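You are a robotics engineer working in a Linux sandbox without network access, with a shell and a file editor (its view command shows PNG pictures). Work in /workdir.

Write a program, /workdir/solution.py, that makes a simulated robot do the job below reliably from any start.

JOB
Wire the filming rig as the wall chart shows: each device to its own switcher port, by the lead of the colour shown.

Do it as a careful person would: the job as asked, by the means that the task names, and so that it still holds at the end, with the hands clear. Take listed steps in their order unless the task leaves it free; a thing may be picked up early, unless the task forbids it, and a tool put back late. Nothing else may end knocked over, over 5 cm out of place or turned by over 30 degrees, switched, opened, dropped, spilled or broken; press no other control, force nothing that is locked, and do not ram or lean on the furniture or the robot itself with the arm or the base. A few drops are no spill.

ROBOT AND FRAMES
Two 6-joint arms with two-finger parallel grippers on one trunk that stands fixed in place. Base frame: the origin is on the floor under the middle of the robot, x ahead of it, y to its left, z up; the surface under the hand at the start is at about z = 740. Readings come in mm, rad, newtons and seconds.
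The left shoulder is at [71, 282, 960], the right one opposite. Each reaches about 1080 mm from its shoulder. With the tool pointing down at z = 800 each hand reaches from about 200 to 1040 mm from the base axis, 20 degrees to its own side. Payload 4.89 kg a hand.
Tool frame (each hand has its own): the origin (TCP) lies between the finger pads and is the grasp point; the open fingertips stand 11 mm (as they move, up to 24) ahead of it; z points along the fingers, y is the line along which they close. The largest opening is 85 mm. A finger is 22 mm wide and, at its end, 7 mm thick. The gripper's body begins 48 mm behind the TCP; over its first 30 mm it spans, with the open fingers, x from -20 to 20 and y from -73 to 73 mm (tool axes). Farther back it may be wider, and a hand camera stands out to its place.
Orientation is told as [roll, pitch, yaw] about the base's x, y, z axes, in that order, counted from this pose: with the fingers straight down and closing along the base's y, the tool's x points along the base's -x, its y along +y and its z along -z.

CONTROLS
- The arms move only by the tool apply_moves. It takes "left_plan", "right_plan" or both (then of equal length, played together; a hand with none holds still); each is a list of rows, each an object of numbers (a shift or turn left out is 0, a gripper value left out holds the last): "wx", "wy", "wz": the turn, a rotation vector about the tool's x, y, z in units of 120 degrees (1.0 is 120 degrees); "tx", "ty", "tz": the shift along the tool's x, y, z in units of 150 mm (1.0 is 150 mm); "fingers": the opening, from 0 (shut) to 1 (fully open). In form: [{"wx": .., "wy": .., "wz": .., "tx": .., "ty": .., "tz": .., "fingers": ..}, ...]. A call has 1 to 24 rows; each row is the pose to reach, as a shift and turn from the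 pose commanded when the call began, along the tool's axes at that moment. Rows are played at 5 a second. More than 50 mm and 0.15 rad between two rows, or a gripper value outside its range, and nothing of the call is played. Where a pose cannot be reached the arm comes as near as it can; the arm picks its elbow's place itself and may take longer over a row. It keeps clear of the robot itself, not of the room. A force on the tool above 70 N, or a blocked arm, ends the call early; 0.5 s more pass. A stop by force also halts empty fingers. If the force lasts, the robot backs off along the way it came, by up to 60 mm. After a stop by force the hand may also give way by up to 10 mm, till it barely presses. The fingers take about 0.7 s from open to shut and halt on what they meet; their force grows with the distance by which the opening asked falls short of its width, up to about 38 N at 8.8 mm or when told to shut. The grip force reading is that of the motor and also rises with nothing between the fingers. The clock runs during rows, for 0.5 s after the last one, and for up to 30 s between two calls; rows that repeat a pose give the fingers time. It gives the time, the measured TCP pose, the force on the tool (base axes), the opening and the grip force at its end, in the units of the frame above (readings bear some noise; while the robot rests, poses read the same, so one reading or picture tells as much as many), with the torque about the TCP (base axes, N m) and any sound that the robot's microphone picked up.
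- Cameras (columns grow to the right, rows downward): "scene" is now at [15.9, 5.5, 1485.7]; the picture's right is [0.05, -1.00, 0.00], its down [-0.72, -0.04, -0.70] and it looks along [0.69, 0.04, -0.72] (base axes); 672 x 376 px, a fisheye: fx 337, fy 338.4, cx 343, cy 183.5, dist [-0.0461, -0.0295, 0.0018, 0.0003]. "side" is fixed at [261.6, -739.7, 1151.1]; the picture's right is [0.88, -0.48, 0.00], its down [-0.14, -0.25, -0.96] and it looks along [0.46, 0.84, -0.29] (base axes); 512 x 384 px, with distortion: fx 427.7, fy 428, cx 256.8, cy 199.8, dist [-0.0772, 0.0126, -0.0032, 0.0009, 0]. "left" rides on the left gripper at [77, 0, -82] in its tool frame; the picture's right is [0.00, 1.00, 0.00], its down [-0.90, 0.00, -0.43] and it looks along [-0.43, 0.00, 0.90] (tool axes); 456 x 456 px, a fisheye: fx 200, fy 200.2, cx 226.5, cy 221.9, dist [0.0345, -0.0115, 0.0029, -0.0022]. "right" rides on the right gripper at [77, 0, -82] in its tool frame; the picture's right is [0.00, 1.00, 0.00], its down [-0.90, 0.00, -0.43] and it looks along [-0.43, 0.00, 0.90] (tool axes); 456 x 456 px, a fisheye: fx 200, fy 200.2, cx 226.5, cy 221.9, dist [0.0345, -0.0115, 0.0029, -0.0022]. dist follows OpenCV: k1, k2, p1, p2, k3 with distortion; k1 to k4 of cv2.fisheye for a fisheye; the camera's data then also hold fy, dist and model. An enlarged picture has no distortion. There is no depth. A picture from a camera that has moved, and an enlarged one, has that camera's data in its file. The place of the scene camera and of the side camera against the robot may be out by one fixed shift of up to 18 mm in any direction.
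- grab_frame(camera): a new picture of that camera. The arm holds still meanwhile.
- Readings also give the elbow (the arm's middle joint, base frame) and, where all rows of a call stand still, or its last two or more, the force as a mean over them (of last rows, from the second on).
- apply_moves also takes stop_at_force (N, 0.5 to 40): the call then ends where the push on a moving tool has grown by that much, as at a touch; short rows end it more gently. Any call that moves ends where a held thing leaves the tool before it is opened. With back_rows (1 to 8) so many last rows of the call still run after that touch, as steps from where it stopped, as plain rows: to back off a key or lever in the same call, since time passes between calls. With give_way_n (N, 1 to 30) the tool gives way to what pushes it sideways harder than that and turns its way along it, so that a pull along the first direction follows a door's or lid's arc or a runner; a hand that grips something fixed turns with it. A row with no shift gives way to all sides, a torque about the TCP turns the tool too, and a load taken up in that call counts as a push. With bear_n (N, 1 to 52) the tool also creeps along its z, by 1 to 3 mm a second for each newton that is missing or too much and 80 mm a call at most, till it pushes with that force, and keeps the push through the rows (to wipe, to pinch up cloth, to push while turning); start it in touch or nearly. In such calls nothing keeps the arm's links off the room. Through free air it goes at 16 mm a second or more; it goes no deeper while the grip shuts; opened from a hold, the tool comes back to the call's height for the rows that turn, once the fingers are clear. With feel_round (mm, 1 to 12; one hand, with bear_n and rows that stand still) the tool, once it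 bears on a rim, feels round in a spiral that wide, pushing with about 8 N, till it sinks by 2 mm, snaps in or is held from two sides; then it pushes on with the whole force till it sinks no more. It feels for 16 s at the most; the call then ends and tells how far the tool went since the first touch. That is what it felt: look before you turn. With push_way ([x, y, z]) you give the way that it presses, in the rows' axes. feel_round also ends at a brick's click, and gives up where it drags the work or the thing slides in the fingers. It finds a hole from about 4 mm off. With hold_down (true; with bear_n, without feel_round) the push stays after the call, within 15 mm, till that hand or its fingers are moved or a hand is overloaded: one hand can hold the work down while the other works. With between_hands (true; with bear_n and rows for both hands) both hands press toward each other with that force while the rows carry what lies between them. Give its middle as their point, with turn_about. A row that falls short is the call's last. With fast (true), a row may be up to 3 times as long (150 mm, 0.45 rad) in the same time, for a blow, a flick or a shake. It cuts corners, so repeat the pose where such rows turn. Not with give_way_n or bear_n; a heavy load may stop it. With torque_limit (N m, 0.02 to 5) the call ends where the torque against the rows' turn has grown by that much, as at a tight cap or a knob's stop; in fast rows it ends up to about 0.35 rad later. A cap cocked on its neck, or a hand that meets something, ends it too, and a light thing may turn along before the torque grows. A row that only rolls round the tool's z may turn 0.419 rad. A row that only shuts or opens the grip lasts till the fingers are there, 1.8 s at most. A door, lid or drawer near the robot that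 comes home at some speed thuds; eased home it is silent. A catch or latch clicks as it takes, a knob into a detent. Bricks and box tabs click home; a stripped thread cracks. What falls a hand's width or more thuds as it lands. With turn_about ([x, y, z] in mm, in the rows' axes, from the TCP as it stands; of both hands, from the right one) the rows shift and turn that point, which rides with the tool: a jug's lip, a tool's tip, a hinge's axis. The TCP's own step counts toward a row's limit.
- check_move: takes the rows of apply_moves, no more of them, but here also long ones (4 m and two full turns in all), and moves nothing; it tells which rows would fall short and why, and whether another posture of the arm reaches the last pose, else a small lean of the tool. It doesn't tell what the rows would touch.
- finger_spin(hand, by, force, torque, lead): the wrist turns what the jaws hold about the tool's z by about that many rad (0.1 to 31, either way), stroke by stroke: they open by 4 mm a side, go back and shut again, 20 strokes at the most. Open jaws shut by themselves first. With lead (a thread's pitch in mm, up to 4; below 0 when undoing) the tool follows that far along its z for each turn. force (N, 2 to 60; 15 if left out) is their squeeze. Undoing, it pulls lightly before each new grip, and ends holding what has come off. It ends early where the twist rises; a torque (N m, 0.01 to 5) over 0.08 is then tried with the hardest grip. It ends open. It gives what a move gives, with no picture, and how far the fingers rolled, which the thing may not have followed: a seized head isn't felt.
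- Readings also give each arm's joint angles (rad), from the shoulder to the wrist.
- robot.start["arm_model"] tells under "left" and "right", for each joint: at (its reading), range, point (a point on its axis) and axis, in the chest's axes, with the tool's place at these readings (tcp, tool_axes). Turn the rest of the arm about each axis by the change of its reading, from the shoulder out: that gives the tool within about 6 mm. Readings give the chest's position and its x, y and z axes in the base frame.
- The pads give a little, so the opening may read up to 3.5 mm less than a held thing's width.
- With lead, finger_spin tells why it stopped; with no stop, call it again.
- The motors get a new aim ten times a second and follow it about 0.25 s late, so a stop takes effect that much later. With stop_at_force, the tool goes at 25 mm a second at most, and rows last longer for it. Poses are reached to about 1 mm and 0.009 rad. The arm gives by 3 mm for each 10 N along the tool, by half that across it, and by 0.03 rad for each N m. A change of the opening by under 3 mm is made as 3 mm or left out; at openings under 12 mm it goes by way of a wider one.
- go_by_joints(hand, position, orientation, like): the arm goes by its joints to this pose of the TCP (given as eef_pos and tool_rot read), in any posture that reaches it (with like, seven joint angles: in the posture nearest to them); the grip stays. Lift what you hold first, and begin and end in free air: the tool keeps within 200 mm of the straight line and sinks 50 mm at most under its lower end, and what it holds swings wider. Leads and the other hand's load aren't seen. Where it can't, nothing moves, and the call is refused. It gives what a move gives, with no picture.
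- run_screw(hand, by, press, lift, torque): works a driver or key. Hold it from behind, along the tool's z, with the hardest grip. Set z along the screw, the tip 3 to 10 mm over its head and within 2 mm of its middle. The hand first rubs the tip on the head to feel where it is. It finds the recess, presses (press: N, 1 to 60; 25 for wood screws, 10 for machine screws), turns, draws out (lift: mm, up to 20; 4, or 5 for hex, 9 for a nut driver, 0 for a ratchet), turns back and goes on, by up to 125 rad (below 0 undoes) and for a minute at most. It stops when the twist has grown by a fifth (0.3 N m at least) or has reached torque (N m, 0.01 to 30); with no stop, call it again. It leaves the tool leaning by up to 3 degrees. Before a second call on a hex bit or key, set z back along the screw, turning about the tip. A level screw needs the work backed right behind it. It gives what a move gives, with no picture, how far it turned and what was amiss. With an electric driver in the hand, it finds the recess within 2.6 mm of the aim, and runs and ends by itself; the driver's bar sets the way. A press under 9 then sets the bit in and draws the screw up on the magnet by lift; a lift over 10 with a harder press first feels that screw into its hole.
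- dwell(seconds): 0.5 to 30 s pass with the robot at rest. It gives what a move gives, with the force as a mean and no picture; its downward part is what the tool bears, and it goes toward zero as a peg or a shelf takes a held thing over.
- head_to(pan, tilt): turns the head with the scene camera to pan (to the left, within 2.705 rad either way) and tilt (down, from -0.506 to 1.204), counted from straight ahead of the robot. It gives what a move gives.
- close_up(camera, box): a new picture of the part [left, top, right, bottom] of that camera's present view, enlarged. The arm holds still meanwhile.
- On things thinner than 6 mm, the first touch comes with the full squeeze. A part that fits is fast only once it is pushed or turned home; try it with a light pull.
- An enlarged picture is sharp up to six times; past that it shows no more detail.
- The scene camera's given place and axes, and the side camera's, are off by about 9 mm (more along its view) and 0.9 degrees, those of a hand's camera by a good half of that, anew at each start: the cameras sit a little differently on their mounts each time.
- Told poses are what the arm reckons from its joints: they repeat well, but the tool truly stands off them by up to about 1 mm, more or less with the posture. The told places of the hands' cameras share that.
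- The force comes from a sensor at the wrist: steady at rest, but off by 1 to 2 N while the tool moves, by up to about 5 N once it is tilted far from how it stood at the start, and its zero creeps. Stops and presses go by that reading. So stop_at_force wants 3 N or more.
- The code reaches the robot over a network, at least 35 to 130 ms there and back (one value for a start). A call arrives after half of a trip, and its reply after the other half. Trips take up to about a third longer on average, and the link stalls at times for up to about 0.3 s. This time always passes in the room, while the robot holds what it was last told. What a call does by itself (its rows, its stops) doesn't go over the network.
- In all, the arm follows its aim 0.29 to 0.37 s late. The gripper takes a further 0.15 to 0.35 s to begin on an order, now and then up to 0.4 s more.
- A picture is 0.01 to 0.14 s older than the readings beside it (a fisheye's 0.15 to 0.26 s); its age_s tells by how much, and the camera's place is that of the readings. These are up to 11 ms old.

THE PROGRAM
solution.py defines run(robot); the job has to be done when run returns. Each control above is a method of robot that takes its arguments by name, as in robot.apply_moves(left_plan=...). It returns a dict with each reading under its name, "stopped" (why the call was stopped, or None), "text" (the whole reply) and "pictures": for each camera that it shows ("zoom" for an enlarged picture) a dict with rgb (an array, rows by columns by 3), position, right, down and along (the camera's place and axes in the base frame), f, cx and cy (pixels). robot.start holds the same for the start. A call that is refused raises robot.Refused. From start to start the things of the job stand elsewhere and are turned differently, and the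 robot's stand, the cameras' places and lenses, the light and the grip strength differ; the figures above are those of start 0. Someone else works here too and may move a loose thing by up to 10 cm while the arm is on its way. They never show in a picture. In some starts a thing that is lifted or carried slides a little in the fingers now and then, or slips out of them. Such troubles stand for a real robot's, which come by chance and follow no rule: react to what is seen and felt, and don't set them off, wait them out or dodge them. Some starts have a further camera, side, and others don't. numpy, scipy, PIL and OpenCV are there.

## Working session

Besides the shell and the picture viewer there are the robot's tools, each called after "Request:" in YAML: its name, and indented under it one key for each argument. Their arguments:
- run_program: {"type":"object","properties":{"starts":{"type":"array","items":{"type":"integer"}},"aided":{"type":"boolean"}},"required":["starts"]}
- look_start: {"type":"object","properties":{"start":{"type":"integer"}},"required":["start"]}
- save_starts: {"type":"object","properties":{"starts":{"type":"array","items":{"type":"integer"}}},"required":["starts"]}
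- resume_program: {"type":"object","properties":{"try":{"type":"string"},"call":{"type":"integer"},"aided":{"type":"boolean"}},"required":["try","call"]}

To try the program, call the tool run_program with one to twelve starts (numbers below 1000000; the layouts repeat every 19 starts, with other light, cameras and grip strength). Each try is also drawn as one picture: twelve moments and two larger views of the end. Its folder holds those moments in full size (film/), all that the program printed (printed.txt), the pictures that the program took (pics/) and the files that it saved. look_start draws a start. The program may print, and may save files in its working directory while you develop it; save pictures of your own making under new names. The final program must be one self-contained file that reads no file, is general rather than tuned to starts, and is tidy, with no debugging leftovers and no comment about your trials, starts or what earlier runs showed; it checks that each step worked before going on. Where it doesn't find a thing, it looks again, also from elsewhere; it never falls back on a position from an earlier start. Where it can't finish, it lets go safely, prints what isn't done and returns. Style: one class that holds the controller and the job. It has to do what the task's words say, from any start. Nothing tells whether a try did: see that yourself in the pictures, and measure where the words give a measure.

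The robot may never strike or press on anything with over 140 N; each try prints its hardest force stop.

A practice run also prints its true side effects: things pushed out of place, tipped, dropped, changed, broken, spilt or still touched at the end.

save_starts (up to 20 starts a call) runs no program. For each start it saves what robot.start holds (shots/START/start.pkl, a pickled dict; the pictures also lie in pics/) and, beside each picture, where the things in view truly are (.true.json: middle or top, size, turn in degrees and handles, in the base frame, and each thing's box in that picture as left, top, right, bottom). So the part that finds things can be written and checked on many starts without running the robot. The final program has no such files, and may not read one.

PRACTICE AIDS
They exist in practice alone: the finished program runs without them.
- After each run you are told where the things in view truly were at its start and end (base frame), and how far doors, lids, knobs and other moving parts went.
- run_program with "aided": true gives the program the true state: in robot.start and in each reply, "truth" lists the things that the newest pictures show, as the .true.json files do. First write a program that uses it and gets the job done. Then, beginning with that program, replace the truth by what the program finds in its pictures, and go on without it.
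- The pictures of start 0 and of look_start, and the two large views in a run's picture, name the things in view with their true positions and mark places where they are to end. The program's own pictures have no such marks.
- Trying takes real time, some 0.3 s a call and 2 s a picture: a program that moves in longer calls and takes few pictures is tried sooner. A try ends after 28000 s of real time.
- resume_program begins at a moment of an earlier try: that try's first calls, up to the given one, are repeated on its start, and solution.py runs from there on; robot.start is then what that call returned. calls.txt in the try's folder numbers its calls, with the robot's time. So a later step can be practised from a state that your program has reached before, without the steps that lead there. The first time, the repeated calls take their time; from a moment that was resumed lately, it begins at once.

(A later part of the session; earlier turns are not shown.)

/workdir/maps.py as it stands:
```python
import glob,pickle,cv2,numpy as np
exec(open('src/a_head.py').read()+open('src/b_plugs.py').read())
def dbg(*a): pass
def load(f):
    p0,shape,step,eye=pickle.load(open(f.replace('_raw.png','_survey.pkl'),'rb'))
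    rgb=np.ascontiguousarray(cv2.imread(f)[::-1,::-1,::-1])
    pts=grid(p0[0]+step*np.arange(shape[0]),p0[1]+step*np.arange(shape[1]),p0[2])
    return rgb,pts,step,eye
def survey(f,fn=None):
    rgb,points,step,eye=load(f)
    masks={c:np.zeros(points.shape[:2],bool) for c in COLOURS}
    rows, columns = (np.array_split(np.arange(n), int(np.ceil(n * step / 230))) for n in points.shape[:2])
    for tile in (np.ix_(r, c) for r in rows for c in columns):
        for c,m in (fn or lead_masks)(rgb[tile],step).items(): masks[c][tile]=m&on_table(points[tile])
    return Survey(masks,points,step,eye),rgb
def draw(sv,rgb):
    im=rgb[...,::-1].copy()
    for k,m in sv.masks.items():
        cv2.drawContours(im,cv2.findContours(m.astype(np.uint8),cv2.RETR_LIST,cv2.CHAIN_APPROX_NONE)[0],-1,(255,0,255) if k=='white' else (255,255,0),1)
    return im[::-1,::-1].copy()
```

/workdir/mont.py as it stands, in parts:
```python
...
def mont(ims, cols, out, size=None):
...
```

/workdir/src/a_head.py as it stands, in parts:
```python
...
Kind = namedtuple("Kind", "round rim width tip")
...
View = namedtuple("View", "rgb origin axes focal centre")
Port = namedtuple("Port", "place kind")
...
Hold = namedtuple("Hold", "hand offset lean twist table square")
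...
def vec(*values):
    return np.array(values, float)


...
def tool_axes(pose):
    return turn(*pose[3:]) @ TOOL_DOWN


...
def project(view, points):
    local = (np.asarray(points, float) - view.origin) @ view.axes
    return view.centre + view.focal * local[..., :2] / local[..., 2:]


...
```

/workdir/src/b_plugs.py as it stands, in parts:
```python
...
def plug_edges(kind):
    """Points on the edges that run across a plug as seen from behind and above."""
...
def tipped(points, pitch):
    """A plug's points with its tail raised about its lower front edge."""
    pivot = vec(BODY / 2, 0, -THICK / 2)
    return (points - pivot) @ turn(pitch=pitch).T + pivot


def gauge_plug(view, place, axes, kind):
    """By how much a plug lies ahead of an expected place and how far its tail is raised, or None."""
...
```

```bash
cd /workdir && cat src/d_skills.py
```

```text
    # Finding plugs

    def kind(self, colour):
        return self.ports[colour][0].kind

    def anchors(self, colour):
        """The places on the bench's plan where a lead is plugged in."""
        return [port.place[:2] for end, port in enumerate(self.ports[colour]) if (colour, end) in self.seated]

    def stretch(self, hand, pose):
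        """How far a pose puts the wrist from its arm's base."""
        wrist = self.origin + self.heading @ (pose[:3] - WRIST_LENGTH * tool_axes(pose)[:, 2])
        return np.linalg.norm(wrist[:2] - ARM_BASES[hand])

    def travel(self, hand, pose, opening=None, rest=1):
        """Take an empty hand to a pose, over what lies on the bench and with the other hand out of the way."""
        for mover, goal in [(other, self.rest_pose(other)) for other in HANDS if other != hand] + [(hand, pose)]:
            start = self.pose(mover)
            route = [goal]
            if np.linalg.norm(goal[:2] - start[:2]) > 45 or abs(goal[5] - start[5]) > 0.6:
                route = [np.r_[min(p[0], -90), p[1], max(p[2], 100), p[3:]] for p in (start, goal)] + route
            elif mover != hand:
                continue
            stopped = self.move(mover, *route, opening=opening if mover == hand else None, rest=rest)
            if stopped:
                raise Setback(f"the {mover} hand was stopped on its way: {stopped}")

    def look_from(self, stance, opening=FULL_OPENING):
        """Bring a hand to a stance, the left one unless it is far off; gives that hand."""
        hand = min(HANDS, key=lambda name: self.stretch(name, stance) - (150 if name == "left" else 0))
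        self.travel(hand, stance, opening)
        return hand

    def survey(self, hand, xs, ys, step):
        """Map the leads on a part of the table, tile by tile, from where the hand stands."""
        points = grid(np.arange(*xs, step), np.arange(*ys, step), THICK / 2)
        masks = {colour: np.zeros(points.shape[:2], bool) for colour in COLOURS}
        rows, columns = (np.array_split(np.arange(n), int(np.ceil(n * step / 230))) for n in points.shape[:2])
        for tile in (np.ix_(r, c) for r in rows for c in columns):
            view = self.look(hand, points[tile][[0, 0, -1, -1], [0, -1, 0, -1]])
            rgb, shown = resample(view, points[tile])
            for colour, mask in lead_masks(rgb, step).items():
                masks[colour][tile] = mask & shown & on_table(points[tile])
            KEEP.append((tile, rgb))
        keep_survey(points, masks, step, view.origin)
        return Survey(masks, points, step, view.origin)

    def overview(self, y, span):
        """Survey the table's whole depth round a given y."""
        hand = self.look_from(vec(-130, y, max(0.5 * span + 120, 245), 0, 0, 0))
        front = BENCH_FRONT if y + span < BENCH_LEFT + 60 else LANES[-1] - 78
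        return self.survey(hand, (front, 0), (max(y - span, BENCH_RIGHT), y + span), 0.8)

    def search(self, colour, y):
        """A lead's loose plug near a given y, else wherever it lies, and the survey that shows it."""
        for middle, span in [(y, 200)] + sorted([(-30, 440), (660, 380)], key=lambda look: abs(look[0] - y)):
            survey = self.overview(middle, span)
            plugs = [plug for plug in find_plugs(survey, colour, self.kind(colour))
                     if all(np.linalg.norm(plug.place[:2] - anchor) > 40 for anchor in self.anchors(colour))]
            if plugs:
                return min(plugs, key=lambda plug: abs(plug.place[1] - y)), survey
        raise Setback(f"no loose {colour} plug is to be seen")

    def inspect(self, hand, colour, plug):
        """Look at a plug from close by, following it if it lies elsewhere than thought."""
        for _ in range(3):
            yaw = plug.heading if abs(plug.heading) < WIDEST_YAW else wrapped(plug.heading + np.pi)
            x, y, _ = plug.place - turn(yaw=yaw) @ vec(12, 0, 0)
            self.travel(hand, vec(min(x, -70), y, 80, 0, -LEAN, yaw), 60, rest=2)
            x, y, _ = plug.place
            survey = self.survey(hand, (x - 50, x + 50), (y - 50, y + 50), 0.4)
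            plugs = find_plugs(survey, colour, self.kind(colour))
            if not plugs:
                break
            seen = min(plugs, key=lambda other: np.linalg.norm(other.place - plug.place))
            if np.linalg.norm(seen.place - plug.place) < 14 and abs(wrapped(seen.heading - plug.heading)) < 0.35:
                return seen, survey
            plug = seen
        raise Setback(f"the {colour} plug is not where it was seen")

    # Handling plugs

    def draw_out(self, hand, plug):
        """Reach behind a plug's sleeve with shut fingertips and sweep it away from the devices."""
        side, tilt = np.sign(plug.heading), 0.58
        tips = vec(-8.8, plug.place[1] - 27 * np.sin(plug.heading), 4.8)
        behind = np.r_[tips + fingertip(0) * vec(-np.sin(tilt), 0, np.cos(tilt)), -side * tilt, 0, side * np.pi / 2]
        above = raised(behind, x=-13, z=25)
        self.move(hand, raised(above, x=-30, z=25), above, opening=0, rest=1)
        self.move(hand, behind, step=6, rest=1, stop_at_force=10)
        dbg("  draw", self.pose(hand) - behind, self.force(hand))
        swept = raised(self.pose(hand), x=-38)
        self.move(hand, swept, step=8, stop_at_force=15)
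        self.move(hand, raised(swept, x=3, z=50))

    def take(self, hand, colour, plug):
        """Grip a plug by its sides: down to the table where it lies free, else above the cords near it."""
        plug, survey = self.inspect(hand, colour, plug)
        for _ in range(3):
            if hemmed_in(plug):
                self.draw_out(hand, plug)
                plug, survey = self.inspect(hand, colour, plug._replace(place=plug.place - vec(18, 0, 0)))
        kind = self.kind(colour)
        back, margin, square = plan_grasp(survey, colour, kind, plug)
        twist = 0 if abs(plug.heading) < WIDEST_YAW else np.pi
        square = square and not twist
        lean, opening = LEAN if square else 0.0, kind.width + 2 * margin
        hold = Hold(hand, finger_offset(kind.width, lean, back, 0.4 if square else 4.5), lean, twist, 0.0, square)
        grasp = holding(hold, plug.place, plug.heading)
        self.move(hand, raised(grasp, z=22), opening=opening, rest=1)
        touch = grasp.copy()
        if square:
            touch[2] = THICK / 2 + finger_offset(opening, lean, back, -2)[2]
        stopped = self.move(hand, touch, step=6, rest=1, stop_at_force=28)
        short = self.pose(hand)[2] - touch[2]
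        dbg("  take", colour, hand, plug.place, np.degrees(plug.heading), back, margin, square, "short", short, self.force(hand))
        if short > 4.5:
            raise Setback(f"the fingers landed on something beside the {colour} plug")
        table = short - 2 if square else 0.0
        if square:
            self.move(hand, raised(grasp, z=table if stopped else table + short))
        width = self.grip(hand, 0)
        offset = (self.pose(hand)[:3] - plug.place - vec(0, 0, table)) @ turn(yaw=plug.heading) * vec(1, 0, 1)
        dbg("  grip", width, offset, hold.offset, table, self.force(hand))
        if width < 5:
            raise Setback(f"the fingers missed the {colour} plug")
        self.held = hold._replace(offset=offset, table=table, square=square and -1.5 < width - kind.width < 0.8)
        return plug

    def held_axes(self):
        upright = np.r_[0, 0, 0, 0, -self.held.lean, self.held.twist]
        return tool_axes(self.pose(self.held.hand)) @ tool_axes(upright).T

    def held_place(self):
        return self.pose(self.held.hand)[:3] - self.held_axes() @ self.held.offset

    def carry(self, *stations, step=25, **options):
        """Take the held plug through stations (x, y, z, heading)."""
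        hand = self.held.hand
        route = [holding(self.held, vec(*station[:3]), station[3]) for station in stations]
        stopped = self.move(hand, *route, step=step, **options)
        if stopped:
            self.grip(hand, 0)
        if self.opening(hand) < 5:
            self.held = None
            raise Setback("a plug slipped out of the fingers")
        if stopped:
            raise Setback(f"a plug could not be carried on: {stopped}")

    def let_go(self, hand):
        self.held = None
        self.grip(hand, self.opening(hand) + 9)
        pose = self.pose(hand)
        self.move(hand, raised(pose, *(-45 * tool_axes(pose)[:, 2])))

    def lay(self, x, y, heading):
        self.carry((x, y, THICK / 2 + 10, heading))
        hand = self.held.hand
        self.move(hand, holding(self.held, vec(x, y, THICK / 2 + 0.8), heading), step=5, stop_at_force=12)
        self.let_go(hand)
        return Plug(vec(x, y, THICK / 2), heading)

    def park(self, colour, plug, lane):
        """Lift a lead by its left plug till it hangs free, and lay it along a lane of the side table."""
        plug = self.take("left", colour, plug)
        x, y, _ = plug.place
        along, end = np.pi / 2, LANE_END
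        while self.stretch("left", holding(self.held, vec(lane, end, 0), along)) > ARM_REACH + 15:
            end -= 10
        self.carry((min(x, -65), y, 40, plug.heading), (min(x, -130), min(y, 180), 280, along),
                   (-190, 110, HANGING, along), step=35, rest=2)
        SNAP(self)
        self.carry((max(lane, BENCH_FRONT + 40), BENCH_LEFT + 20, HANGING, along),
                   (lane, LANE_START, HANGING, along), step=26, rest=4)
        self.carry((lane, LANE_START + 30, HANGING - 90, along), (lane, end - 230, 300, along),
                   (lane, end, 25, along), step=30)
        self.lay(lane, end, along)

    # Plugging in

    def view_port(self, hand, place, length):
        """An enlarged picture of a port and of the given length before it."""
        return self.look(hand, place + corners((-length, 0), (-16, 16), (-8, 8)))

    def check_hold(self, view, kind):
        """Correct the hold by how the plug is seen to sit in the fingers."""
        gauged = gauge_plug(view, self.held_place(), self.held_axes(), kind)
        if not gauged or abs(gauged[0]) > 4.5 or not -0.12 < gauged[1] < 0.25:
            raise Setback("a plug has slid in the fingers")
        shift, pitch = gauged
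        offset = (self.held.offset - tipped(np.zeros(3), pitch) - vec(shift, 0, 0)) @ turn(pitch=pitch)
        self.held = self.held._replace(offset=offset, lean=self.held.lean + pitch)

    def aim(self, port):
        """Bring the held plug up to a port; gives the place of its middle when its tip meets the face."""
        reach = vec(port.kind.tip + BODY / 2, 0, 0)
        place = expected = port.place + vec(0, 0, self.held.table)
        sighted = False
        for gap in (28, 18):
            self.carry(*[(*(place - reach - vec(more + gap, 0, 0)), 0) for more in (4, 0)], step=15, rest=2)
            view = self.view_port(self.held.hand, place, gap + port.kind.tip + BODY + SLEEVE)
            keep("aim", [view, self.pose(self.held.hand), self.held, port])
            self.check_hold(view, port.kind)
            pixel = spot_port(view, port._replace(place=place), 6)
            if pixel is not None:
                # One view cannot tell height from depth; the port's height is the surer of the two.
                seen = back_project(view, pixel, 0, expected[0])
                slope = (seen[2] - view.origin[2]) / (seen[0] - view.origin[0])
                share = (seen[2] - expected[2]) / (2.0 * slope ** 2 + 0.4)
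                place = vec(expected[0] - 2.0 * slope * share, seen[1], expected[2] + 0.15 * share)
                sighted = True
                dbg("  aim", seen - expected, place - expected)
        if not sighted:
            raise Setback("the port is not to be seen past the plug")
        return place - reach

    def push(self, port, contact, step):
        """Push the held plug at a port, harder as long as it gives, till it snaps; tells how deep it got."""
        hand = self.held.hand
        idle, load = self.force(hand), np.zeros(3)
        dbg("  at", self.held_place() - contact, idle)
        self.snapped = False
        for _ in range(9):
            easing = 0.5 * load / STIFFNESS_ASIDE * (abs(load) > 2.5)
            goal = holding(self.held, self.held_place() + vec(step, *easing[1:]), 0)
            stopped = self.move(hand, goal, step=3, rest=1)
            load, depth = self.force(hand) - idle, self.held_place()[0] - contact[0]
            dbg("  push", self.held_place() - contact, load, self.pose(hand)[3:], self.snapped)
            on_face = depth < 1.2 and -load[0] > 10
            if self.snapped or stopped or on_face or -load[0] > FIRMEST_PUSH - 2 or depth > port.kind.tip + 6:
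                break
            step = min(5, (FIRMEST_PUSH + load[0]) / STIFFNESS_AHEAD)
        slack = max(-load[0] - 2, 0) / STIFFNESS_AHEAD
        self.move(hand, holding(self.held, self.held_place() - vec(slack, 0, 0), 0), step=6, rest=1)
        dbg("  eased", self.held_place() - contact, self.force(hand) - idle)
        return depth

    def insert(self, port):
        """Plug the held plug into a port, trying a little higher, lower and aside if it meets the face."""
        contact = self.aim(port)
        for y, z in ((0, 0), (0, 1.5), (0, -1.3), (0, 3), (1.3, 1), (-1.3, 1)):
            for gap in (10, 6.5, 3.5):
                self.carry((*(contact + vec(-gap, y, z)), 0), rest=1)
            depth = self.push(port, contact + vec(0, y, z), 9.5)
            if self.snapped:
                self.let_go(self.held.hand)
                return
            contact[0] += np.clip(depth, -3, 0)
            self.carry((*(self.held_place() - vec(max(depth, 0) + 8, 0, 0)), 0), step=6)
        raise Setback("a plug did not go home")

    def press_home(self, hand, port, shift):
        """Grip a plug that stands out of its port and push it in; tells whether it is home."""
        hold = Hold(hand, finger_offset(port.kind.width, LEAN, 1, 0.4), LEAN, 0, 0.0, True)
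        grasp = holding(hold, port.place + vec(shift - BODY / 2, 0, 0), 0)
        self.travel(hand, raised(grasp, z=25), port.kind.width + 10)
        if self.move(hand, grasp, step=6, rest=1, stop_at_force=10) or self.grip(hand, 0) < 5:
            self.let_go(hand)
            return False
        self.held = hold
        depth = self.push(port, port.place - vec(port.kind.tip + BODY / 2, 0, 0), 4)
        self.let_go(hand)
        return self.snapped or abs(depth - port.kind.tip) < 3

    def is_home(self, port):
        """Look whether a plug still sits in a port; one that stands out is pressed in."""
        hand = self.look_from(vec(-65, port.place[1], 95, 0, -LEAN, 0))
        view = self.view_port(hand, port.place, 60)
        keep("home", [view, port])
        if spot_port(view, port, 3, 0.8) is not None:
            return False
        shift, _ = gauge_plug(view, port.place - vec(BODY / 2, 0, 0), np.eye(3), port.kind) or (-5, 0)
        return shift > -4 or self.press_home(hand, port, shift)
```

```bash
cd /workdir && cat src/e_job.py src/z_dev.py src/x_exp.py; cat inhand.py; cat inhand2.py; cat final.py
```

```text
    # The job

    def recover(self, setback):
        """Put down what is held and lift the hands clear."""
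        print(f"Setback: {setback}.")
        dbg("SETBACK", setback)
        with suppress(Setback):
            if self.held:
                x, y, _ = self.held_place()
                heading = wrapped(self.pose(self.held.hand)[5] - self.held.twist)
                self.carry((min(x, -150), y, 45, heading))
                self.lay(min(x, -150), y, heading)
        for hand in HANDS:
            if self.pose(hand)[2] < 70 or self.held and self.held.hand == hand:
                with suppress(Setback):
                    self.let_go(hand)

    def clear_bench(self, order):
        """Park leads, topmost first, till at most one is left that can be wired first; gives what is left."""
        lying = []
        for _ in range(2 * len(order)):
            try:
                survey = self.overview(-30, 440)
                plugs = {colour: find_plugs(survey, colour, self.kind(colour)) for colour in order}
                lying = [name for name in order if any(plug.place[1] < BENCH_LEFT - 20 for plug in plugs[name])]
                rightward = {name: self.ports[name][1].place[1] < -3 * PORT_PITCH for name in lying}
                dbg("bench", {c: (pieces(survey, c), [p.place[:2].round().tolist() for p in plugs[c]]) for c in lying})
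                if len(lying) < 2 and all(rightward.values()):
                    break
                colour = min(lying, key=lambda name: (pieces(survey, name) - len(plugs[name]), rightward[name],
                                                      -order.index(name)))
                plug = plugs[colour][0] if len(plugs[colour]) == 2 else self.search(colour, 600)[0]
                self.park(colour, plug, LANES[order.index(colour)])
            except Setback as setback:
                self.recover(setback)
        return lying

    def choose_hand(self, plug, port):
        """The hand to take a plug with, and whether it reaches the port too."""
        poses = [np.r_[plug.place, 0, -LEAN, plug.heading], np.r_[port.place - vec(20, 0, 0), 0, -LEAN, 0]]
        stretches = {hand: [self.stretch(hand, pose) for pose in poses] for hand in HANDS}
        hand = min(HANDS, key=lambda name: max(stretches[name]))
        if max(stretches[hand]) < ARM_REACH:
            return hand, True
        return min(HANDS, key=lambda name: stretches[name][0]), False

    def bring(self, colour, plug, port):
        """Carry a plug just taken to the front of a port, drawing its lead clear of the devices."""
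        x, y, _ = plug.place
        goal, heading = port.place[1], np.clip(plug.heading, -np.pi / 2, np.pi / 2)
        near = goal + np.clip(y - goal, -120, 120)
        between = (-115, near, 55, heading / 2) if self.anchors(colour) else (np.clip(x, -220, -130), near, 45, heading)
        self.carry((min(x, -65), y, 45, plug.heading), between, (-85, goal, 48, 0))

    def relay(self, colour, plug, survey, wish):
        """Lay a plug just taken in a clear spot near a wished one, within its lead's slack."""
        for anchor in self.anchors(colour):
            slack = np.linalg.norm(plug.place[:2] - anchor) - 40
            wish = anchor + (wish - anchor) * min(slack / np.linalg.norm(wish - anchor), 1)
        x, y = clear_spot(survey, colour, wish)
        heading = np.clip(plug.heading, -np.pi / 2, np.pi / 2)
        self.carry((min(plug.place[0], -65), plug.place[1], 45, plug.heading), (x, y, 45, heading))
        return self.lay(x, y, heading)

    def connect(self, colour, end, y):
        """Plug a lead's loose end, which lies near a given y, into its left (0) or right (1) port."""
        port, plug = self.ports[colour][end], None
        for _ in range(8):
            try:
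                if plug is None:
                    plug, survey = self.search(colour, y)
                hand, direct = self.choose_hand(plug, port)
                plug = self.take(hand, colour, plug)
                x, y, _ = plug.place
                if direct and self.held.square:
                    self.bring(colour, plug, port)
                    self.insert(port)
                    self.seated.add((colour, end))
                    return
                plug = self.relay(colour, plug, survey, vec(np.clip(x, -240, -140), y) if direct else vec(*HANDOVER))
                y = plug.place[1]
            except Setback as setback:
                if self.held:
                    y = self.held_place()[1]
                self.recover(setback)
                plug = None

    def wire(self, colour, y):
        """Plug in a lead's loose ends; its right one lies near a given y."""
        right = self.ports[colour][1].place[1]
        for end, near in ((1, y), (0, right + 400)):
            if (colour, end) not in self.seated:
                self.connect(colour, end, near)

    def check_ports(self):
        """Look at every wired port and forget the plugs that are no longer in."""
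        for colour, end in sorted(self.seated, key=lambda item: self.ports[item[0]][item[1]].place[1]):
            try:
                if not self.is_home(self.ports[colour][end]):
                    self.seated.remove((colour, end))
            except Setback as setback:
                self.recover(setback)

    def do_job(self):
        colours = self.find_rig()
        self.survey_ports(colours)
        dbg("RIG", self.origin, self.heading[1, 0])
        order = colours[::-1]
        left_over = self.clear_bench(order)
        for _ in range(3):
            for colour in sorted(order, key=lambda name: name not in left_over):
                dbg("WIRE", colour)
                STATE(self)
                self.wire(colour, -280 if colour in left_over else LANE_START)
            STATE(self)
            self.check_ports()
            if len(self.seated) == 2 * len(colours):
                break

    def run(self):
        try:
            self.do_job()
        except Setback as setback:
            self.recover(setback)
        for hand in HANDS:
            with suppress(Setback):
                self.travel(hand, self.rest_pose(hand))
        undone = [colour for colour in COLOURS if not {(colour, 0), (colour, 1)} <= self.seated]
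        print("Not wired: " + ", ".join(undone) + "." if undone else "All leads are wired.")


import pickle, time, os
np.set_printoptions(precision=3, suppress=True, linewidth=200)
_R = []
_F = open('dbg.txt', 'w')
def dbg(*a):
    print("[%d %.0fs]" % (_R[0].n, _R[0].t) if _R else "", *[np.round(x, 3) if isinstance(x, (float, np.floating)) else x for x in a], flush=True, file=_F)
def keep(name, obj):
    os.makedirs("keep", exist_ok=True)
    pickle.dump(plain(obj), open("keep/%03d_%s.pkl" % (_R[0].n, name), "wb"))
def plain(o):
    if isinstance(o, dict): return {k: plain(v) for k, v in o.items()}
    if isinstance(o, (list, tuple)): return [plain(v) for v in o]
    return o
class Rec:
    def __init__(s, robot):
        s.r = robot; s.start = robot.start; s.Refused = robot.Refused; s.n = 0; s.t = 0; _R.append(s)
        s.f = open("log.pkl", "wb"); pickle.dump(("start", {}, robot.start), s.f); s.truth = robot.start.get("truth")
    def __getattr__(s, name):
        def call(**kw):
            r = getattr(s.r, name)(**kw); s.n += 1; s.t = r.get("time_s", s.t); s.truth = r.get("truth", s.truth)
            pickle.dump((name, kw, r), s.f); s.f.flush()
            if r.get("stopped") or r.get("heard"): dbg("  >", name, (r.get("stopped") or "")[:110], r.get("heard") or "")
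            return r
        return call
VERBOSE = False
KEEP = []
def keep_survey(points, masks, step, eye):
    rgb = np.zeros(points.shape, np.uint8)
    for tile, part in KEEP: rgb[tile] = part
    KEEP.clear()
    os.makedirs("keep", exist_ok=True)
    im = rgb[..., ::-1].copy()
    cv2.imwrite("keep/%03d_raw.png" % _R[0].n, im[::-1, ::-1])
    for k, m in masks.items():
        cv2.drawContours(im, cv2.findContours(m.astype(np.uint8), cv2.RETR_LIST, cv2.CHAIN_APPROX_NONE)[0], -1, (255, 0, 255) if k == 'white' else (255, 255, 0), 1)
    cv2.imwrite("keep/%03d_map.png" % _R[0].n, im[::-1, ::-1])
    keep("survey", [points[0, 0], points.shape, step, eye])
def SNAP(g):
    if "side" in g.robot.start["pictures"]: g.robot.grab_frame(camera="side")
    g.robot.grab_frame(camera="scene")
def STATE(g):
    keep("state", {k: v for k, v in vars(g).items() if k not in ("robot", "state")})
def run(robot):
    t=time.time()
    Rigger(Rec(robot)).run()
    dbg("real", time.time()-t)
import sys, pickle, glob, numpy as np, cv2, os
os.makedirs('/tmp/w',exist_ok=True)
src=open('src/a_head.py').read()+open('src/b_plugs.py').read()
VERBOSE=False
exec(src)
def load(f):
    view,pose,held,port=pickle.load(open(f,'rb'))
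    view=View(*view); held=Hold(*held); port=Port(port[0],Kind(*port[1]))
    upright=np.r_[0,0,0,0,-held.lean,held.twist]
    R=tool_axes(pose)@tool_axes(upright).T
    return view,pose[:3]-R@held.offset,R,port.kind
def profile(view,place,R,kind,s):
    # brightness along the plug's top line
    w=2.0 if kind.round else kind.width/2-4
    pts=grid(s,np.arange(-w,w+.01,.25),THICK/2)
    rgb,_=resample(view,place+pts@R.T)
    return rgb.astype(float).mean(1)
if __name__=='__main__':
    ims=[]
    for f in sys.argv[2:]:
        view,place,R,kind=load(f)
        im=view.rgb[...,::-1].copy()
        for part in plug_parts(kind):
            px=project(view,place+part@R.T)
            cv2.polylines(im,[cv2.convexHull(np.round(px*16).astype(np.int32))],True,(255,0,255),1,cv2.LINE_AA,4)
        cv2.putText(im,f.split('/')[1][4:]+' '+f.split('/')[-1][:3],(5,15),0,0.45,(255,255,255),1)
        ims.append(im[:,130:330])
    import mont
    mont.mont(ims,10,sys.argv[1])
from inhand import *
def plug_edges(kind):
    """Points on the edges that run across a plug seen from behind and above."""
    share = np.linspace(-1, 1, 10)
    outer = np.sign(share) * (1 - abs(share) / 4)
    bevel = BR if kind.round else BF
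    end, top = BODY / 2 - bevel, THICK / 2 - bevel
    edges = [np.column_stack(np.broadcast_arrays(-BODY / 2 - SLEEVE, 2.4 * np.sin(share), 2.4 * np.cos(share)))]
    for x, z, across in ((end, top, 0.8 * share), (-end, top, 0.8 * share), (-end, -top, outer)):
        y, z = (top * np.sin(across), z * np.cos(across)) if kind.round else ((kind.width / 2 - 2) * across, z)
        edges.append(np.column_stack(np.broadcast_arrays(x, y, z)))
    return np.vstack(edges)
PIV=vec(BODY/2,0,-THICK/2)
def fit_held(view,place,R,kind):
    img=cv2.GaussianBlur(np.sqrt(view.rgb.astype(np.float32)),(0,0),1.5)
    g=np.linalg.norm(np.gradient(img,axis=0),axis=-1)**0.7
    pts=plug_edges(kind)
    shifts=np.arange(-8,8.01,.2); pitches=np.radians(np.arange(-15,25.1,.5))
    turned=np.array([(pts-PIV)@turn(pitch=p).T+PIV for p in pitches])
    P=turned[:,None]+shifts[None,:,None,None]*vec(1,0,0)
    px=project(view,place+P@R.T)
    S=ndimage.map_coordinates(g,[px[...,1],px[...,0]],order=1).mean(-1)
    i,j=np.unravel_index(S.argmax(),S.shape)
    return shifts[j],pitches[i],S[i,j]/np.median(S),px[i,j],S
BR,BF=float(sys.argv[2]),float(sys.argv[3])
if __name__=='__main__':
    ims=[]
    fs=sys.argv[4:]
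    T=[]
    for f0,f in zip(fs[::2],fs[1::2]):
        a=fit_held(*load(f0))
        view,place,R,kind=load(f)
        dx,p,s,px,S=fit_held(view,place,R,kind)
        T.append((a[0],np.degrees(a[1]),dx,np.degrees(p),s))
        im=view.rgb[...,::-1].copy()
        for q in px: cv2.circle(im,tuple(np.round(q*16).astype(int)),16,(255,0,255),-1,cv2.LINE_AA,4)
        cv2.putText(im,'%.1f %.1f'%(dx,np.degrees(p)),(140,345),0,0.6,(255,255,255),1)
        ims.append(im[:350,130:330])
    T=np.array(T).reshape(-1,10,5); np.set_printoptions(precision=1,suppress=True,linewidth=200)
    for k in (2,1,3,4): print(T[...,k])
    import mont
    mont.mont(ims,10,sys.argv[1])
import re
s=''.join(open('src/%s.py'%n).read() for n in ('a_head','b_plugs','c_class','d_skills','e_job'))
s=''.join(l for l in s.splitlines(True) if not re.match(r'\s*(dbg|keep|keep_survey|SNAP|STATE|KEEP\.append)\(',l))
s+='\n\ndef run(robot):\n    Rigger(robot).run()\n'
open('solution.py','w').write(s)
```

```bash
cd /workdir && ls runs | tail -30 && for d in runs/012_* runs/011_*; do echo $d $(ls $d/keep | grep -c aim) $(ls $d/keep | grep -c home); done; cat mont.py; grep -n -E "gauge|aim|SETBACK|WIRE" runs/012_start24/dbg.txt | head -60
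```

```text
008_start1
008_start7
009_start1
009_start13
009_start15
009_start4
009_start7
009_start9
010_start1
010_start13
010_start15
010_start2
010_start7
010_start9
011_start1
011_start13
011_start7
011_start9
012_start19
012_start21
012_start22
012_start23
012_start24
012_start25
012_start27
012_start29
012_start30
012_start31
012_start33
012_start34
runs/012_start19 66 22
runs/012_start21 23 25
runs/012_start22 42 19
runs/012_start23 48 27
runs/012_start24 38 26
runs/012_start25 36 26
runs/012_start27 44 25
runs/012_start29 36 25
runs/012_start30 24 28
runs/012_start31 20 27
runs/012_start33 66 28
runs/012_start34 20 27
runs/011_start1 20 0
runs/011_start13 20 0
runs/011_start7 20 0
runs/011_start9 20 0
import sys, cv2, numpy as np
def mont(ims, cols, out, size=None):
    if size: ims=[cv2.resize(i,size,interpolation=cv2.INTER_AREA if i.shape[1]>size[0] else cv2.INTER_CUBIC) for i in ims]
    h=max(i.shape[0] for i in ims); w=max(i.shape[1] for i in ims)
    rows=(len(ims)+cols-1)//cols
    M=np.zeros((rows*h,cols*w,3),np.uint8)
    for k,i in enumerate(ims):
        if i.ndim==2: i=cv2.cvtColor(i,cv2.COLOR_GRAY2BGR)
        M[k//cols*h:k//cols*h+i.shape[0],k%cols*w:k%cols*w+i.shape[1]]=i
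    cv2.imwrite(out,M)
if __name__=='__main__':
    mont([cv2.imread(f) for f in sys.argv[3:]],int(sys.argv[2]),sys.argv[1])
17:[154 207s] WIRE yellow
20:[169 234s]   gauge 0.8 1.0 4.803
21:[169 234s]   aim [-0.     0.735 -0.147] [-0.16   0.735 -0.021]
22:[171 236s]   gauge 0.4 -0.5 4.876
23:[171 236s]   aim [-0.     0.797 -0.305] [-0.33   0.797 -0.043]
32:[196 279s]   gauge 1.0 2.0 5.759
33:[196 279s]   aim [ 0.    -0.956  0.309] [ 0.338 -0.956  0.046]
34:[198 281s]   gauge -0.4 0.0 5.458
35:[198 281s]   aim [ 0.    -0.976  0.207] [ 0.226 -0.976  0.031]
41:[206 293s] WIRE white
44:[222 323s]   gauge 0.2 2.5 6.137
45:[222 323s]   aim [ 0.     1.355 -1.595] [-1.711  1.355 -0.215]
46:[224 324s]   gauge -0.4 0.0 5.828
47:[224 324s]   aim [ 0.     1.575 -1.952] [-2.113  1.575 -0.274]
56:[247 359s]   gauge 0.8 6.0 5.863
57:[247 359s]   aim [-0.     0.283 -0.556] [-0.598  0.283 -0.076]
58:[249 360s]   gauge 7.8 19.0 7.944
59:[249 360s] SETBACK a plug has slid in the fingers
60:[263 377s] SETBACK the white plug is not where it was seen
61:[270 382s] SETBACK the white plug is not where it was seen
62:[277 387s] SETBACK the white plug is not where it was seen
63:[284 392s] SETBACK the white plug is not where it was seen
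64:[291 397s] SETBACK the white plug is not where it was seen
65:[298 403s] SETBACK the white plug is not where it was seen
66:[305 408s] SETBACK the white plug is not where it was seen
67:[305 408s] WIRE green
70:[320 434s]   gauge 0.8 -0.5 3.607
71:[320 434s]   aim [ 0.     1.193 -1.667] [-1.799  1.193 -0.231]
72:[322 436s]   gauge -0.0 -0.5 3.37
73:[322 436s]   aim [ 0.     1.042 -1.741] [-1.854  1.042 -0.227]
83:[346 472s]   gauge -0.0 2.5 3.411
84:[346 472s]   aim [-0.     0.196 -0.466] [-0.506  0.196 -0.067]
85:[348 473s]   gauge 0.6 -0.5 3.271
86:[348 473s]   aim [-0.     0.118 -0.451] [-0.495  0.118 -0.068]
94:[358 487s] WIRE blue
97:[373 514s]   gauge 0.8 1.5 5.275
98:[373 514s]   aim [-0.     0.478 -0.416] [-0.449  0.478 -0.058]
99:[375 516s]   gauge -0.0 0.0 5.904
100:[375 516s]   aim [-0.     0.474 -0.524] [-0.564  0.474 -0.072]
109:[398 550s]   gauge 1.4 6.5 5.049
110:[398 550s]   aim [-0.     0.619  0.224] [0.241 0.619 0.031]
111:[400 552s]   gauge 7.6 19.0 6.724
112:[400 552s] SETBACK a plug has slid in the fingers
115:[421 579s]   gauge -1.0 7.5 5.017
116:[421 579s]   aim [-0.     0.413 -0.18 ] [-0.194  0.413 -0.025]
117:[423 581s]   gauge 7.8 18.5 6.462
118:[423 581s] SETBACK a plug has slid in the fingers
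121:[444 608s]   gauge -0.6 7.5 5.314
122:[444 608s]   aim [-0.     0.794  0.287] [0.31  0.794 0.04 ]
123:[446 610s]   gauge 7.4 18.0 7.183
124:[446 610s] SETBACK a plug has slid in the fingers
127:[467 637s]   gauge -0.8 7.5 5.214
128:[467 637s]   aim [0.    0.441 0.518] [0.56  0.441 0.072]
129:[469 638s]   gauge 7.4 18.0 6.489
130:[469 638s] SETBACK a plug has slid in the fingers
133:[490 665s]   gauge -0.2 7.0 5.456
134:[490 665s]   aim [-0.     0.702  0.663] [0.718 0.702 0.093]
135:[492 667s]   gauge 7.2 18.0 6.922
136:[492 667s] SETBACK a plug has slid in the fingers
139:[513 692s]   gauge -1.2 8.0 5.253
```

```bash
cd /workdir && cat > gtest.py <<'EOF'
import sys, pickle, glob, numpy as np, cv2, os, mont
def dbg(*a): pass
exec(open('src/a_head.py').read()+open('src/b_plugs.py').read())
def load(f):
    view,pose,held,port=pickle.load(open(f,'rb'))
    view=View(*view); held=Hold(*held); port=Port(port[0],Kind(*port[1]))
    upright=np.r_[0,0,0,0,-held.lean,held.twist]
    R=tool_axes(pose)@tool_axes(upright).T
    return view,pose[:3]-R@held.offset,R,port,held
def draw(f,res):
    view,place,R,port,held=load(f)
    im=view.rgb[...,::-1].copy()
    if res:
        px=project(view,place+(tipped(plug_edges(port.kind),res[1])+vec(res[0],0,0))@R.T)
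        for q in px: cv2.circle(im,tuple(np.round(q*16).astype(int)),16,(255,0,255),-1,cv2.LINE_AA,4)
    im=im[:380,110:350].copy()
    cv2.putText(im,f.split('/')[1][4:]+' '+f.split('/')[-1][:3],(5,15),0,0.45,(255,255,255),1)
    if res: cv2.putText(im,'%.1f %.1f'%(res[0],np.degrees(res[1])),(5,372),0,0.55,(255,255,255),1)
    return im
if __name__=='__main__':
    ims=[]
    for f in sys.argv[2:]:
        view,place,R,port,held=load(f)
        ims.append(draw(f,gauge_plug(view,place,R,port.kind)))
    mont.mont(ims,7,sys.argv[1])
EOF
python gtest.py v/g.png runs/012_start24/keep/{169,171,247,249,398,400,421}_aim.pkl $(ls runs/012_start23/keep/*_aim.pkl | tail -21 | head -14); grep -n -E "gauge|SETBACK|WIRE" runs/012_start23/dbg.txt | tail -70
```

```text
205:[764 1075s] SETBACK a plug has slid in the fingers
206:[772 1089s]   gauge -0.8 1.5 6.291
207:[774 1091s]   gauge -1.4 0.5 8.543
208:[776 1093s]   gauge 0.8 -3.0 6.02
209:[779 1103s]   gauge -1.4 2.0 5.788
210:[781 1104s]   gauge -1.4 1.0 7.981
211:[783 1106s]   gauge 0.4 -1.5 6.082
212:[785 1107s]   gauge -0.4 0.0 6.003
213:[787 1109s]   gauge 0.6 -1.0 5.171
214:[789 1111s]   gauge -1.4 2.5 5.173
215:[789 1111s] WIRE yellow
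216:[789 1111s] WIRE white
217:[789 1111s] WIRE green
218:[789 1111s] WIRE blue
219:[789 1111s] WIRE red
222:[803 1127s]   gauge 5.8 -15.0 2.547
223:[803 1127s] SETBACK a plug has slid in the fingers
226:[822 1147s]   gauge 5.8 -15.0 2.646
227:[822 1147s] SETBACK a plug has slid in the fingers
230:[841 1167s]   gauge 5.8 -15.0 2.479
231:[841 1167s] SETBACK a plug has slid in the fingers
234:[860 1188s]   gauge 5.4 -15.0 2.819
235:[860 1188s] SETBACK a plug has slid in the fingers
238:[879 1208s]   gauge 6.2 -15.0 2.748
239:[879 1208s] SETBACK a plug has slid in the fingers
242:[898 1229s]   gauge 5.6 -15.0 2.795
243:[898 1229s] SETBACK a plug has slid in the fingers
246:[917 1248s]   gauge 6.0 -12.5 2.562
247:[917 1248s] SETBACK a plug has slid in the fingers
250:[936 1268s]   gauge 1.0 10.0 2.515
251:[936 1268s] SETBACK a plug has slid in the fingers
252:[944 1281s]   gauge -0.6 -0.5 6.174
253:[946 1283s]   gauge -1.6 0.5 8.717
254:[948 1285s]   gauge -0.2 -0.5 5.907
255:[951 1295s]   gauge -0.4 0.0 5.942
256:[953 1297s]   gauge 0.4 -0.5 7.962
257:[955 1298s]   gauge -0.2 -1.0 6.065
258:[957 1300s]   gauge -0.4 0.0 6.083
259:[959 1301s]   gauge 0.4 0.5 5.509
260:[961 1303s]   gauge 0.6 -0.5 5.663
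261:[961 1303s] WIRE yellow
262:[961 1303s] WIRE white
263:[961 1303s] WIRE green
264:[961 1303s] WIRE blue
265:[961 1303s] WIRE red
268:[975 1320s]   gauge 6.0 -15.0 2.521
269:[975 1320s] SETBACK a plug has slid in the fingers
272:[994 1341s]   gauge 6.4 -13.0 2.611
273:[994 1341s] SETBACK a plug has slid in the fingers
276:[1013 1361s]   gauge 5.6 -13.0 2.652
277:[1013 1361s] SETBACK a plug has slid in the fingers
280:[1032 1382s]   gauge 5.8 -15.0 2.832
281:[1032 1382s] SETBACK a plug has slid in the fingers
284:[1051 1402s]   gauge 5.2 -15.0 2.598
285:[1051 1402s] SETBACK a plug has slid in the fingers
288:[1070 1422s]   gauge 2.4 10.0 2.567
289:[1070 1422s] SETBACK a plug has slid in the fingers
292:[1089 1442s]   gauge 5.6 -15.0 2.714
293:[1089 1442s] SETBACK a plug has slid in the fingers
296:[1108 1465s]   gauge 1.8 10.0 2.577
297:[1108 1465s] SETBACK a plug has slid in the fingers
298:[1116 1477s]   gauge -0.8 0.0 6.249
299:[1118 1479s]   gauge -1.0 -0.5 8.768
300:[1120 1481s]   gauge 1.0 -3.0 5.975
301:[1123 1492s]   gauge -1.2 2.0 5.868
302:[1125 1493s]   gauge -1.4 1.0 7.589
303:[1127 1494s]   gauge 0.6 -1.5 6.599
304:[1129 1496s]   gauge -0.2 0.0 5.773
305:[1131 1497s]   gauge 0.8 0.5 5.854
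306:[1133 1499s]   gauge -1.8 2.5 5.207
```

View /workdir/v/g.png

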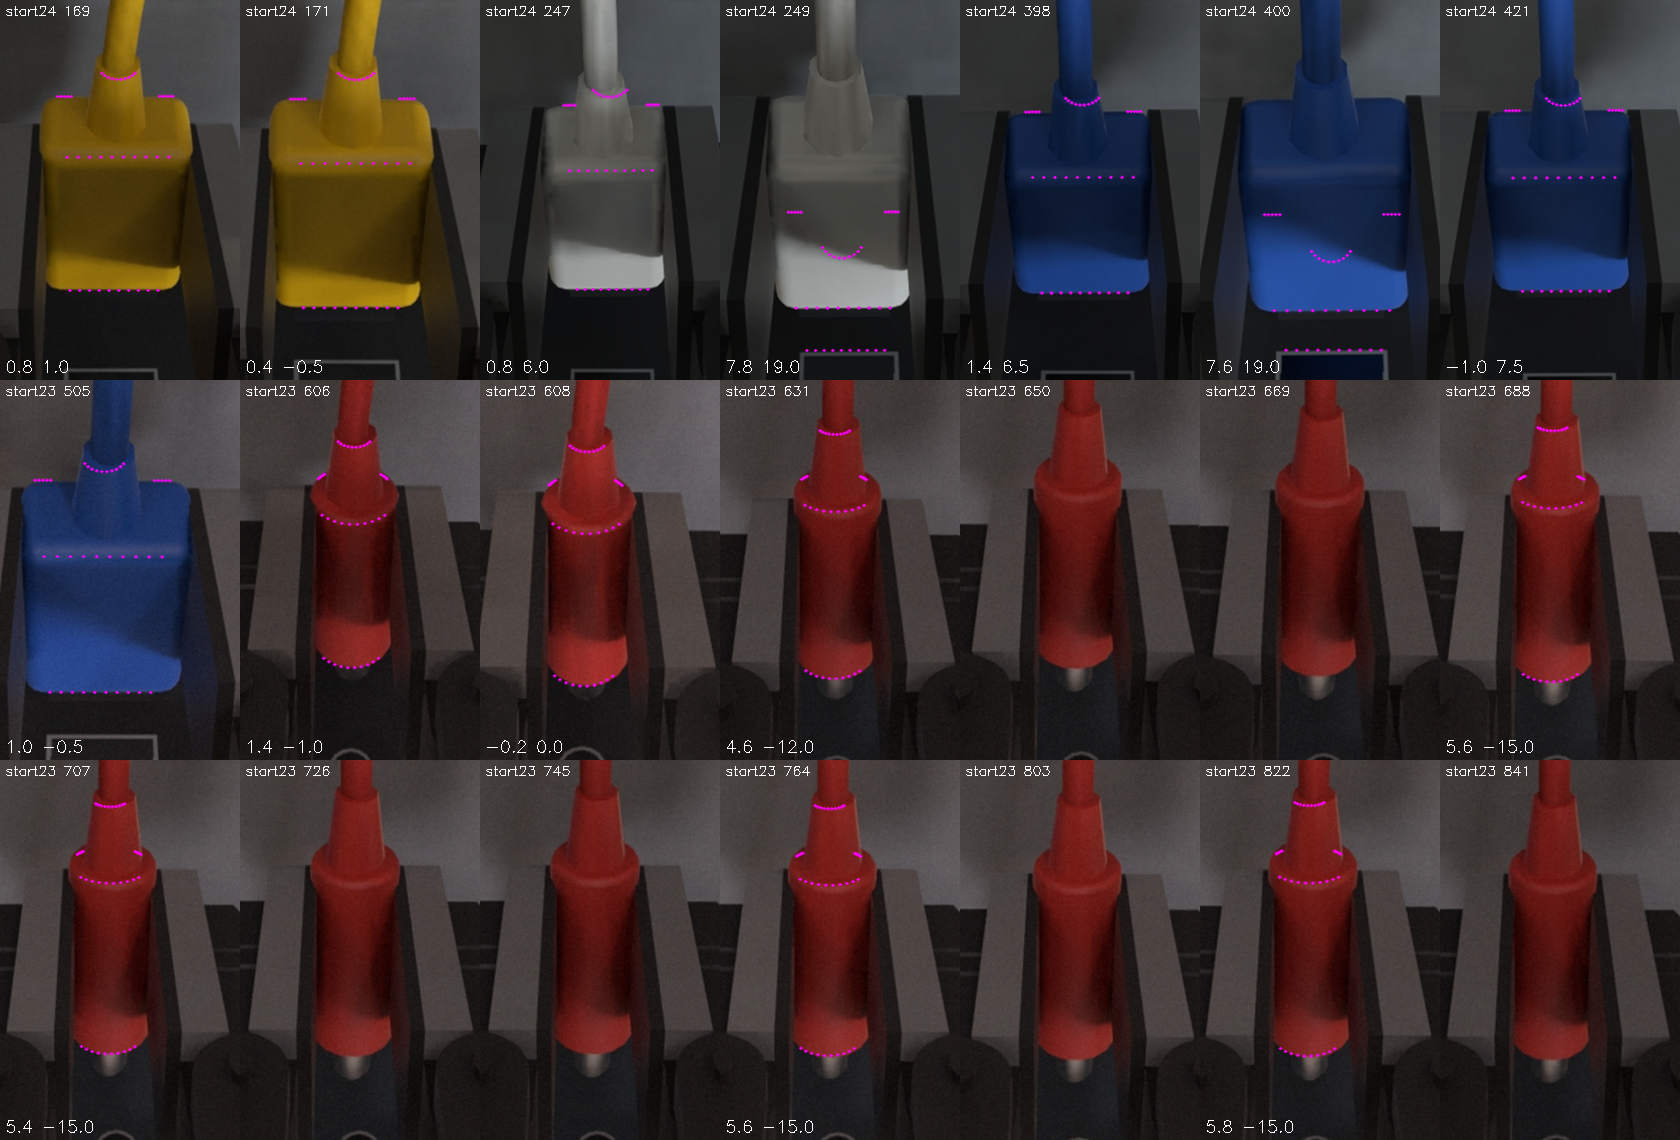

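```bash
cd /workdir && sed -n 165,206p runs/012_start23/dbg.txt; ls runs/012_start23/keep | awk -F_ '$1>600 && $1<680' | tr '\n' ' '; ls runs/012_start23 runs/012_start23/film; cat showmap.py
```

```text
[606 900s]   aim [-0.     0.236 -0.247] [-0.264  0.236 -0.033]
[608 902s]   gauge -0.2 0.0 3.875
[608 902s]   aim [-0.     0.212 -0.274] [-0.285  0.212 -0.033]
[611 906s]   at [-3.653 -0.21  -0.362] [ 0.197 -0.801 -0.1  ]
[612 907s]   push [ 3.846 -0.426 -0.996] [-5.198  0.522  0.9  ] [ 0.003 -0.187 -0.004] False
[613 909s]   push [ 6.507 -0.467 -0.476] [-13.09    2.256   3.   ] [-0.002 -0.19   0.007] False
[614 910s]   > apply_moves  snap
[614 910s]   push [11.748 -0.167 -0.162] [-14.285   3.561   2.5  ] [ 0.002 -0.192 -0.002] True
[615 911s]   eased [11.83  -0.123 -0.399] [-0.598  0.503 -3.1  ]
[626 926s]   take red left [-193.58   522.047    6.   ] 106.11 1.0 5 True short 1.794 [-2.002 -0.391  6.3  ]
[628 928s]   grip 12.0 [-5.573 -0.    20.606] [-6.003  0.    20.164] -0.206 [-0.901 -0.196  0.9  ]
[631 934s]   gauge 4.6 -12.0 2.784
[631 934s] SETBACK a plug has slid in the fingers
[645 948s]   take red left [-149.353  294.918    6.   ] -1.419 1.0 5 True short 1.994 [-0.7   -0.097  4.   ]
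[647 950s]   grip 11.6 [-5.587 -0.    20.606] [-6.003  0.    20.164] -0.006 [0.102 0.5   0.3  ]
[650 954s]   gauge 5.8 -15.0 2.479
[650 954s] SETBACK a plug has slid in the fingers
[664 968s]   take red left [-146.048  296.934    6.   ] -0.654 1.0 5 True short 1.894 [-0.794  1.303  5.2  ]
[666 970s]   grip 11.6 [-6.09   0.    20.706] [-6.003  0.    20.164] -0.106 [-0.299  0.301  0.3  ]
[669 974s]   gauge 3.2 -10.5 2.587
[669 974s] SETBACK a plug has slid in the fingers
[683 988s]   take red left [-150.056  295.178    6.   ] -0.568 1.0 5 True short 2.094 [-0.395  1.102  5.4  ]
[685 990s]   grip 11.6 [-6.288 -0.    20.406] [-6.003  0.    20.164] 0.094 [ 0.3   -0.001  0.7  ]
[688 994s]   gauge 5.6 -15.0 2.792
[688 994s] SETBACK a plug has slid in the fingers
[702 1008s]   take red left [-150.086  295.396    6.   ] -0.058 1.0 5 True short 2.194 [-0.898  0.404  5.9  ]
[704 1010s]   grip 11.6 [-6.756  0.    20.206] [-6.003  0.    20.164] 0.194 [-0.001 -0.3    0.3  ]
[707 1014s]   gauge 5.4 -15.0 2.846
[707 1014s] SETBACK a plug has slid in the fingers
[721 1028s]   take red left [-149.734  294.226    6.   ] -0.265 1.0 5 True short 2.094 [-1.499  0.206  5.8  ]
[723 1030s]   grip 11.6 [-6.514  0.    19.706] [-6.003  0.    20.164] 0.094 [-0.001 -0.2    0.9  ]
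[726 1034s]   gauge 1.0 10.0 2.333
[726 1034s] SETBACK a plug has slid in the fingers
[740 1048s]   take red left [-149.051  295.307    6.   ] -0.825 1.0 5 True short 1.994 [-0.797  0.703  4.8  ]
[742 1051s]   grip 11.6 [-6.694  0.    20.206] [-6.003  0.    20.164] -0.006 [-0.301 -0.199  1.1  ]
[745 1055s]   gauge 1.0 10.0 2.446
[745 1055s] SETBACK a plug has slid in the fingers
[759 1069s]   take red left [-150.758  295.412    6.   ] -0.116 1.0 5 True short 1.894 [-0.197  0.701  5.4  ]
[761 1072s]   grip 11.6 [-6.586 -0.    20.106] [-6.003  0.    20.164] -0.106 [-0.798  0.403  1.8  ]
[764 1075s]   gauge 5.6 -15.0 2.698
[764 1075s] SETBACK a plug has slid in the fingers
[772 1089s]   gauge -0.8 1.5 6.291
606_aim.pkl 608_aim.pkl 622_map.png 622_raw.png 622_survey.pkl 624_map.png 624_raw.png 624_survey.pkl 631_aim.pkl 641_map.png 641_raw.png 641_survey.pkl 643_map.png 643_raw.png 643_survey.pkl 650_aim.pkl 660_map.png 660_raw.png 660_survey.pkl 662_map.png 662_raw.png 662_survey.pkl 669_aim.pkl 679_map.png 679_raw.png 679_survey.pkl runs/012_start23:
calls.txt
dbg.txt
film
film.png
keep
log.pkl
pics
printed.txt
solution.py

runs/012_start23/film:
00_0s.png
01_49s.png
02_101s.png
03_159s.png
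04_229s.png
05_359s.png
06_551s.png
07_679s.png
08_843s.png
09_1040s.png
10_1281s.png
11_1505s.png
from maps import *
import sys,mont
K={'yellow':KINDS[2],'white':KINDS[3],'green':KINDS[1],'blue':KINDS[2],'red':KINDS[0]}
def show(spec):
    r,s,n=spec.split(':')
    sv,rgb=survey('runs/%s_start%s/keep/%03d_raw.png'%(r,s,int(n)))
    im=draw(sv,rgb); H,W=im.shape[:2]
    for c in COLOURS:
        for p in find_plugs(sv,c,K[c]):
            q=(p.place-sv.points[0,0])[:2]/sv.step; e=q+15/sv.step*vec(np.cos(p.heading),np.sin(p.heading))
            cv2.arrowedLine(im,(int(W-1-q[1]),int(H-1-q[0])),(int(W-1-e[1]),int(H-1-e[0])),(0,0,0),1)
    cv2.putText(im,spec,(3,H-6),0,0.45,(255,255,255),1)
    return im
if __name__=='__main__':
    mont.mont([show(s) for s in sys.argv[3:]],int(sys.argv[2]),sys.argv[1])
```

```bash
cd /workdir && python - <<'EOF'
import cv2,mont
d='runs/012_start23/'
ims=[cv2.imread(d+'keep/%s_raw.png'%n) for n in ('622','624','641','643','660','662')]
mont.mont(ims,6,'v/g.png')
im=cv2.imread(d+'film/11_1505s.png'); print(im.shape)
mont.mont([cv2.imread('v/g.png'),im],1,'v/g.png')
EOF
```

```text
(400, 640, 3)
```

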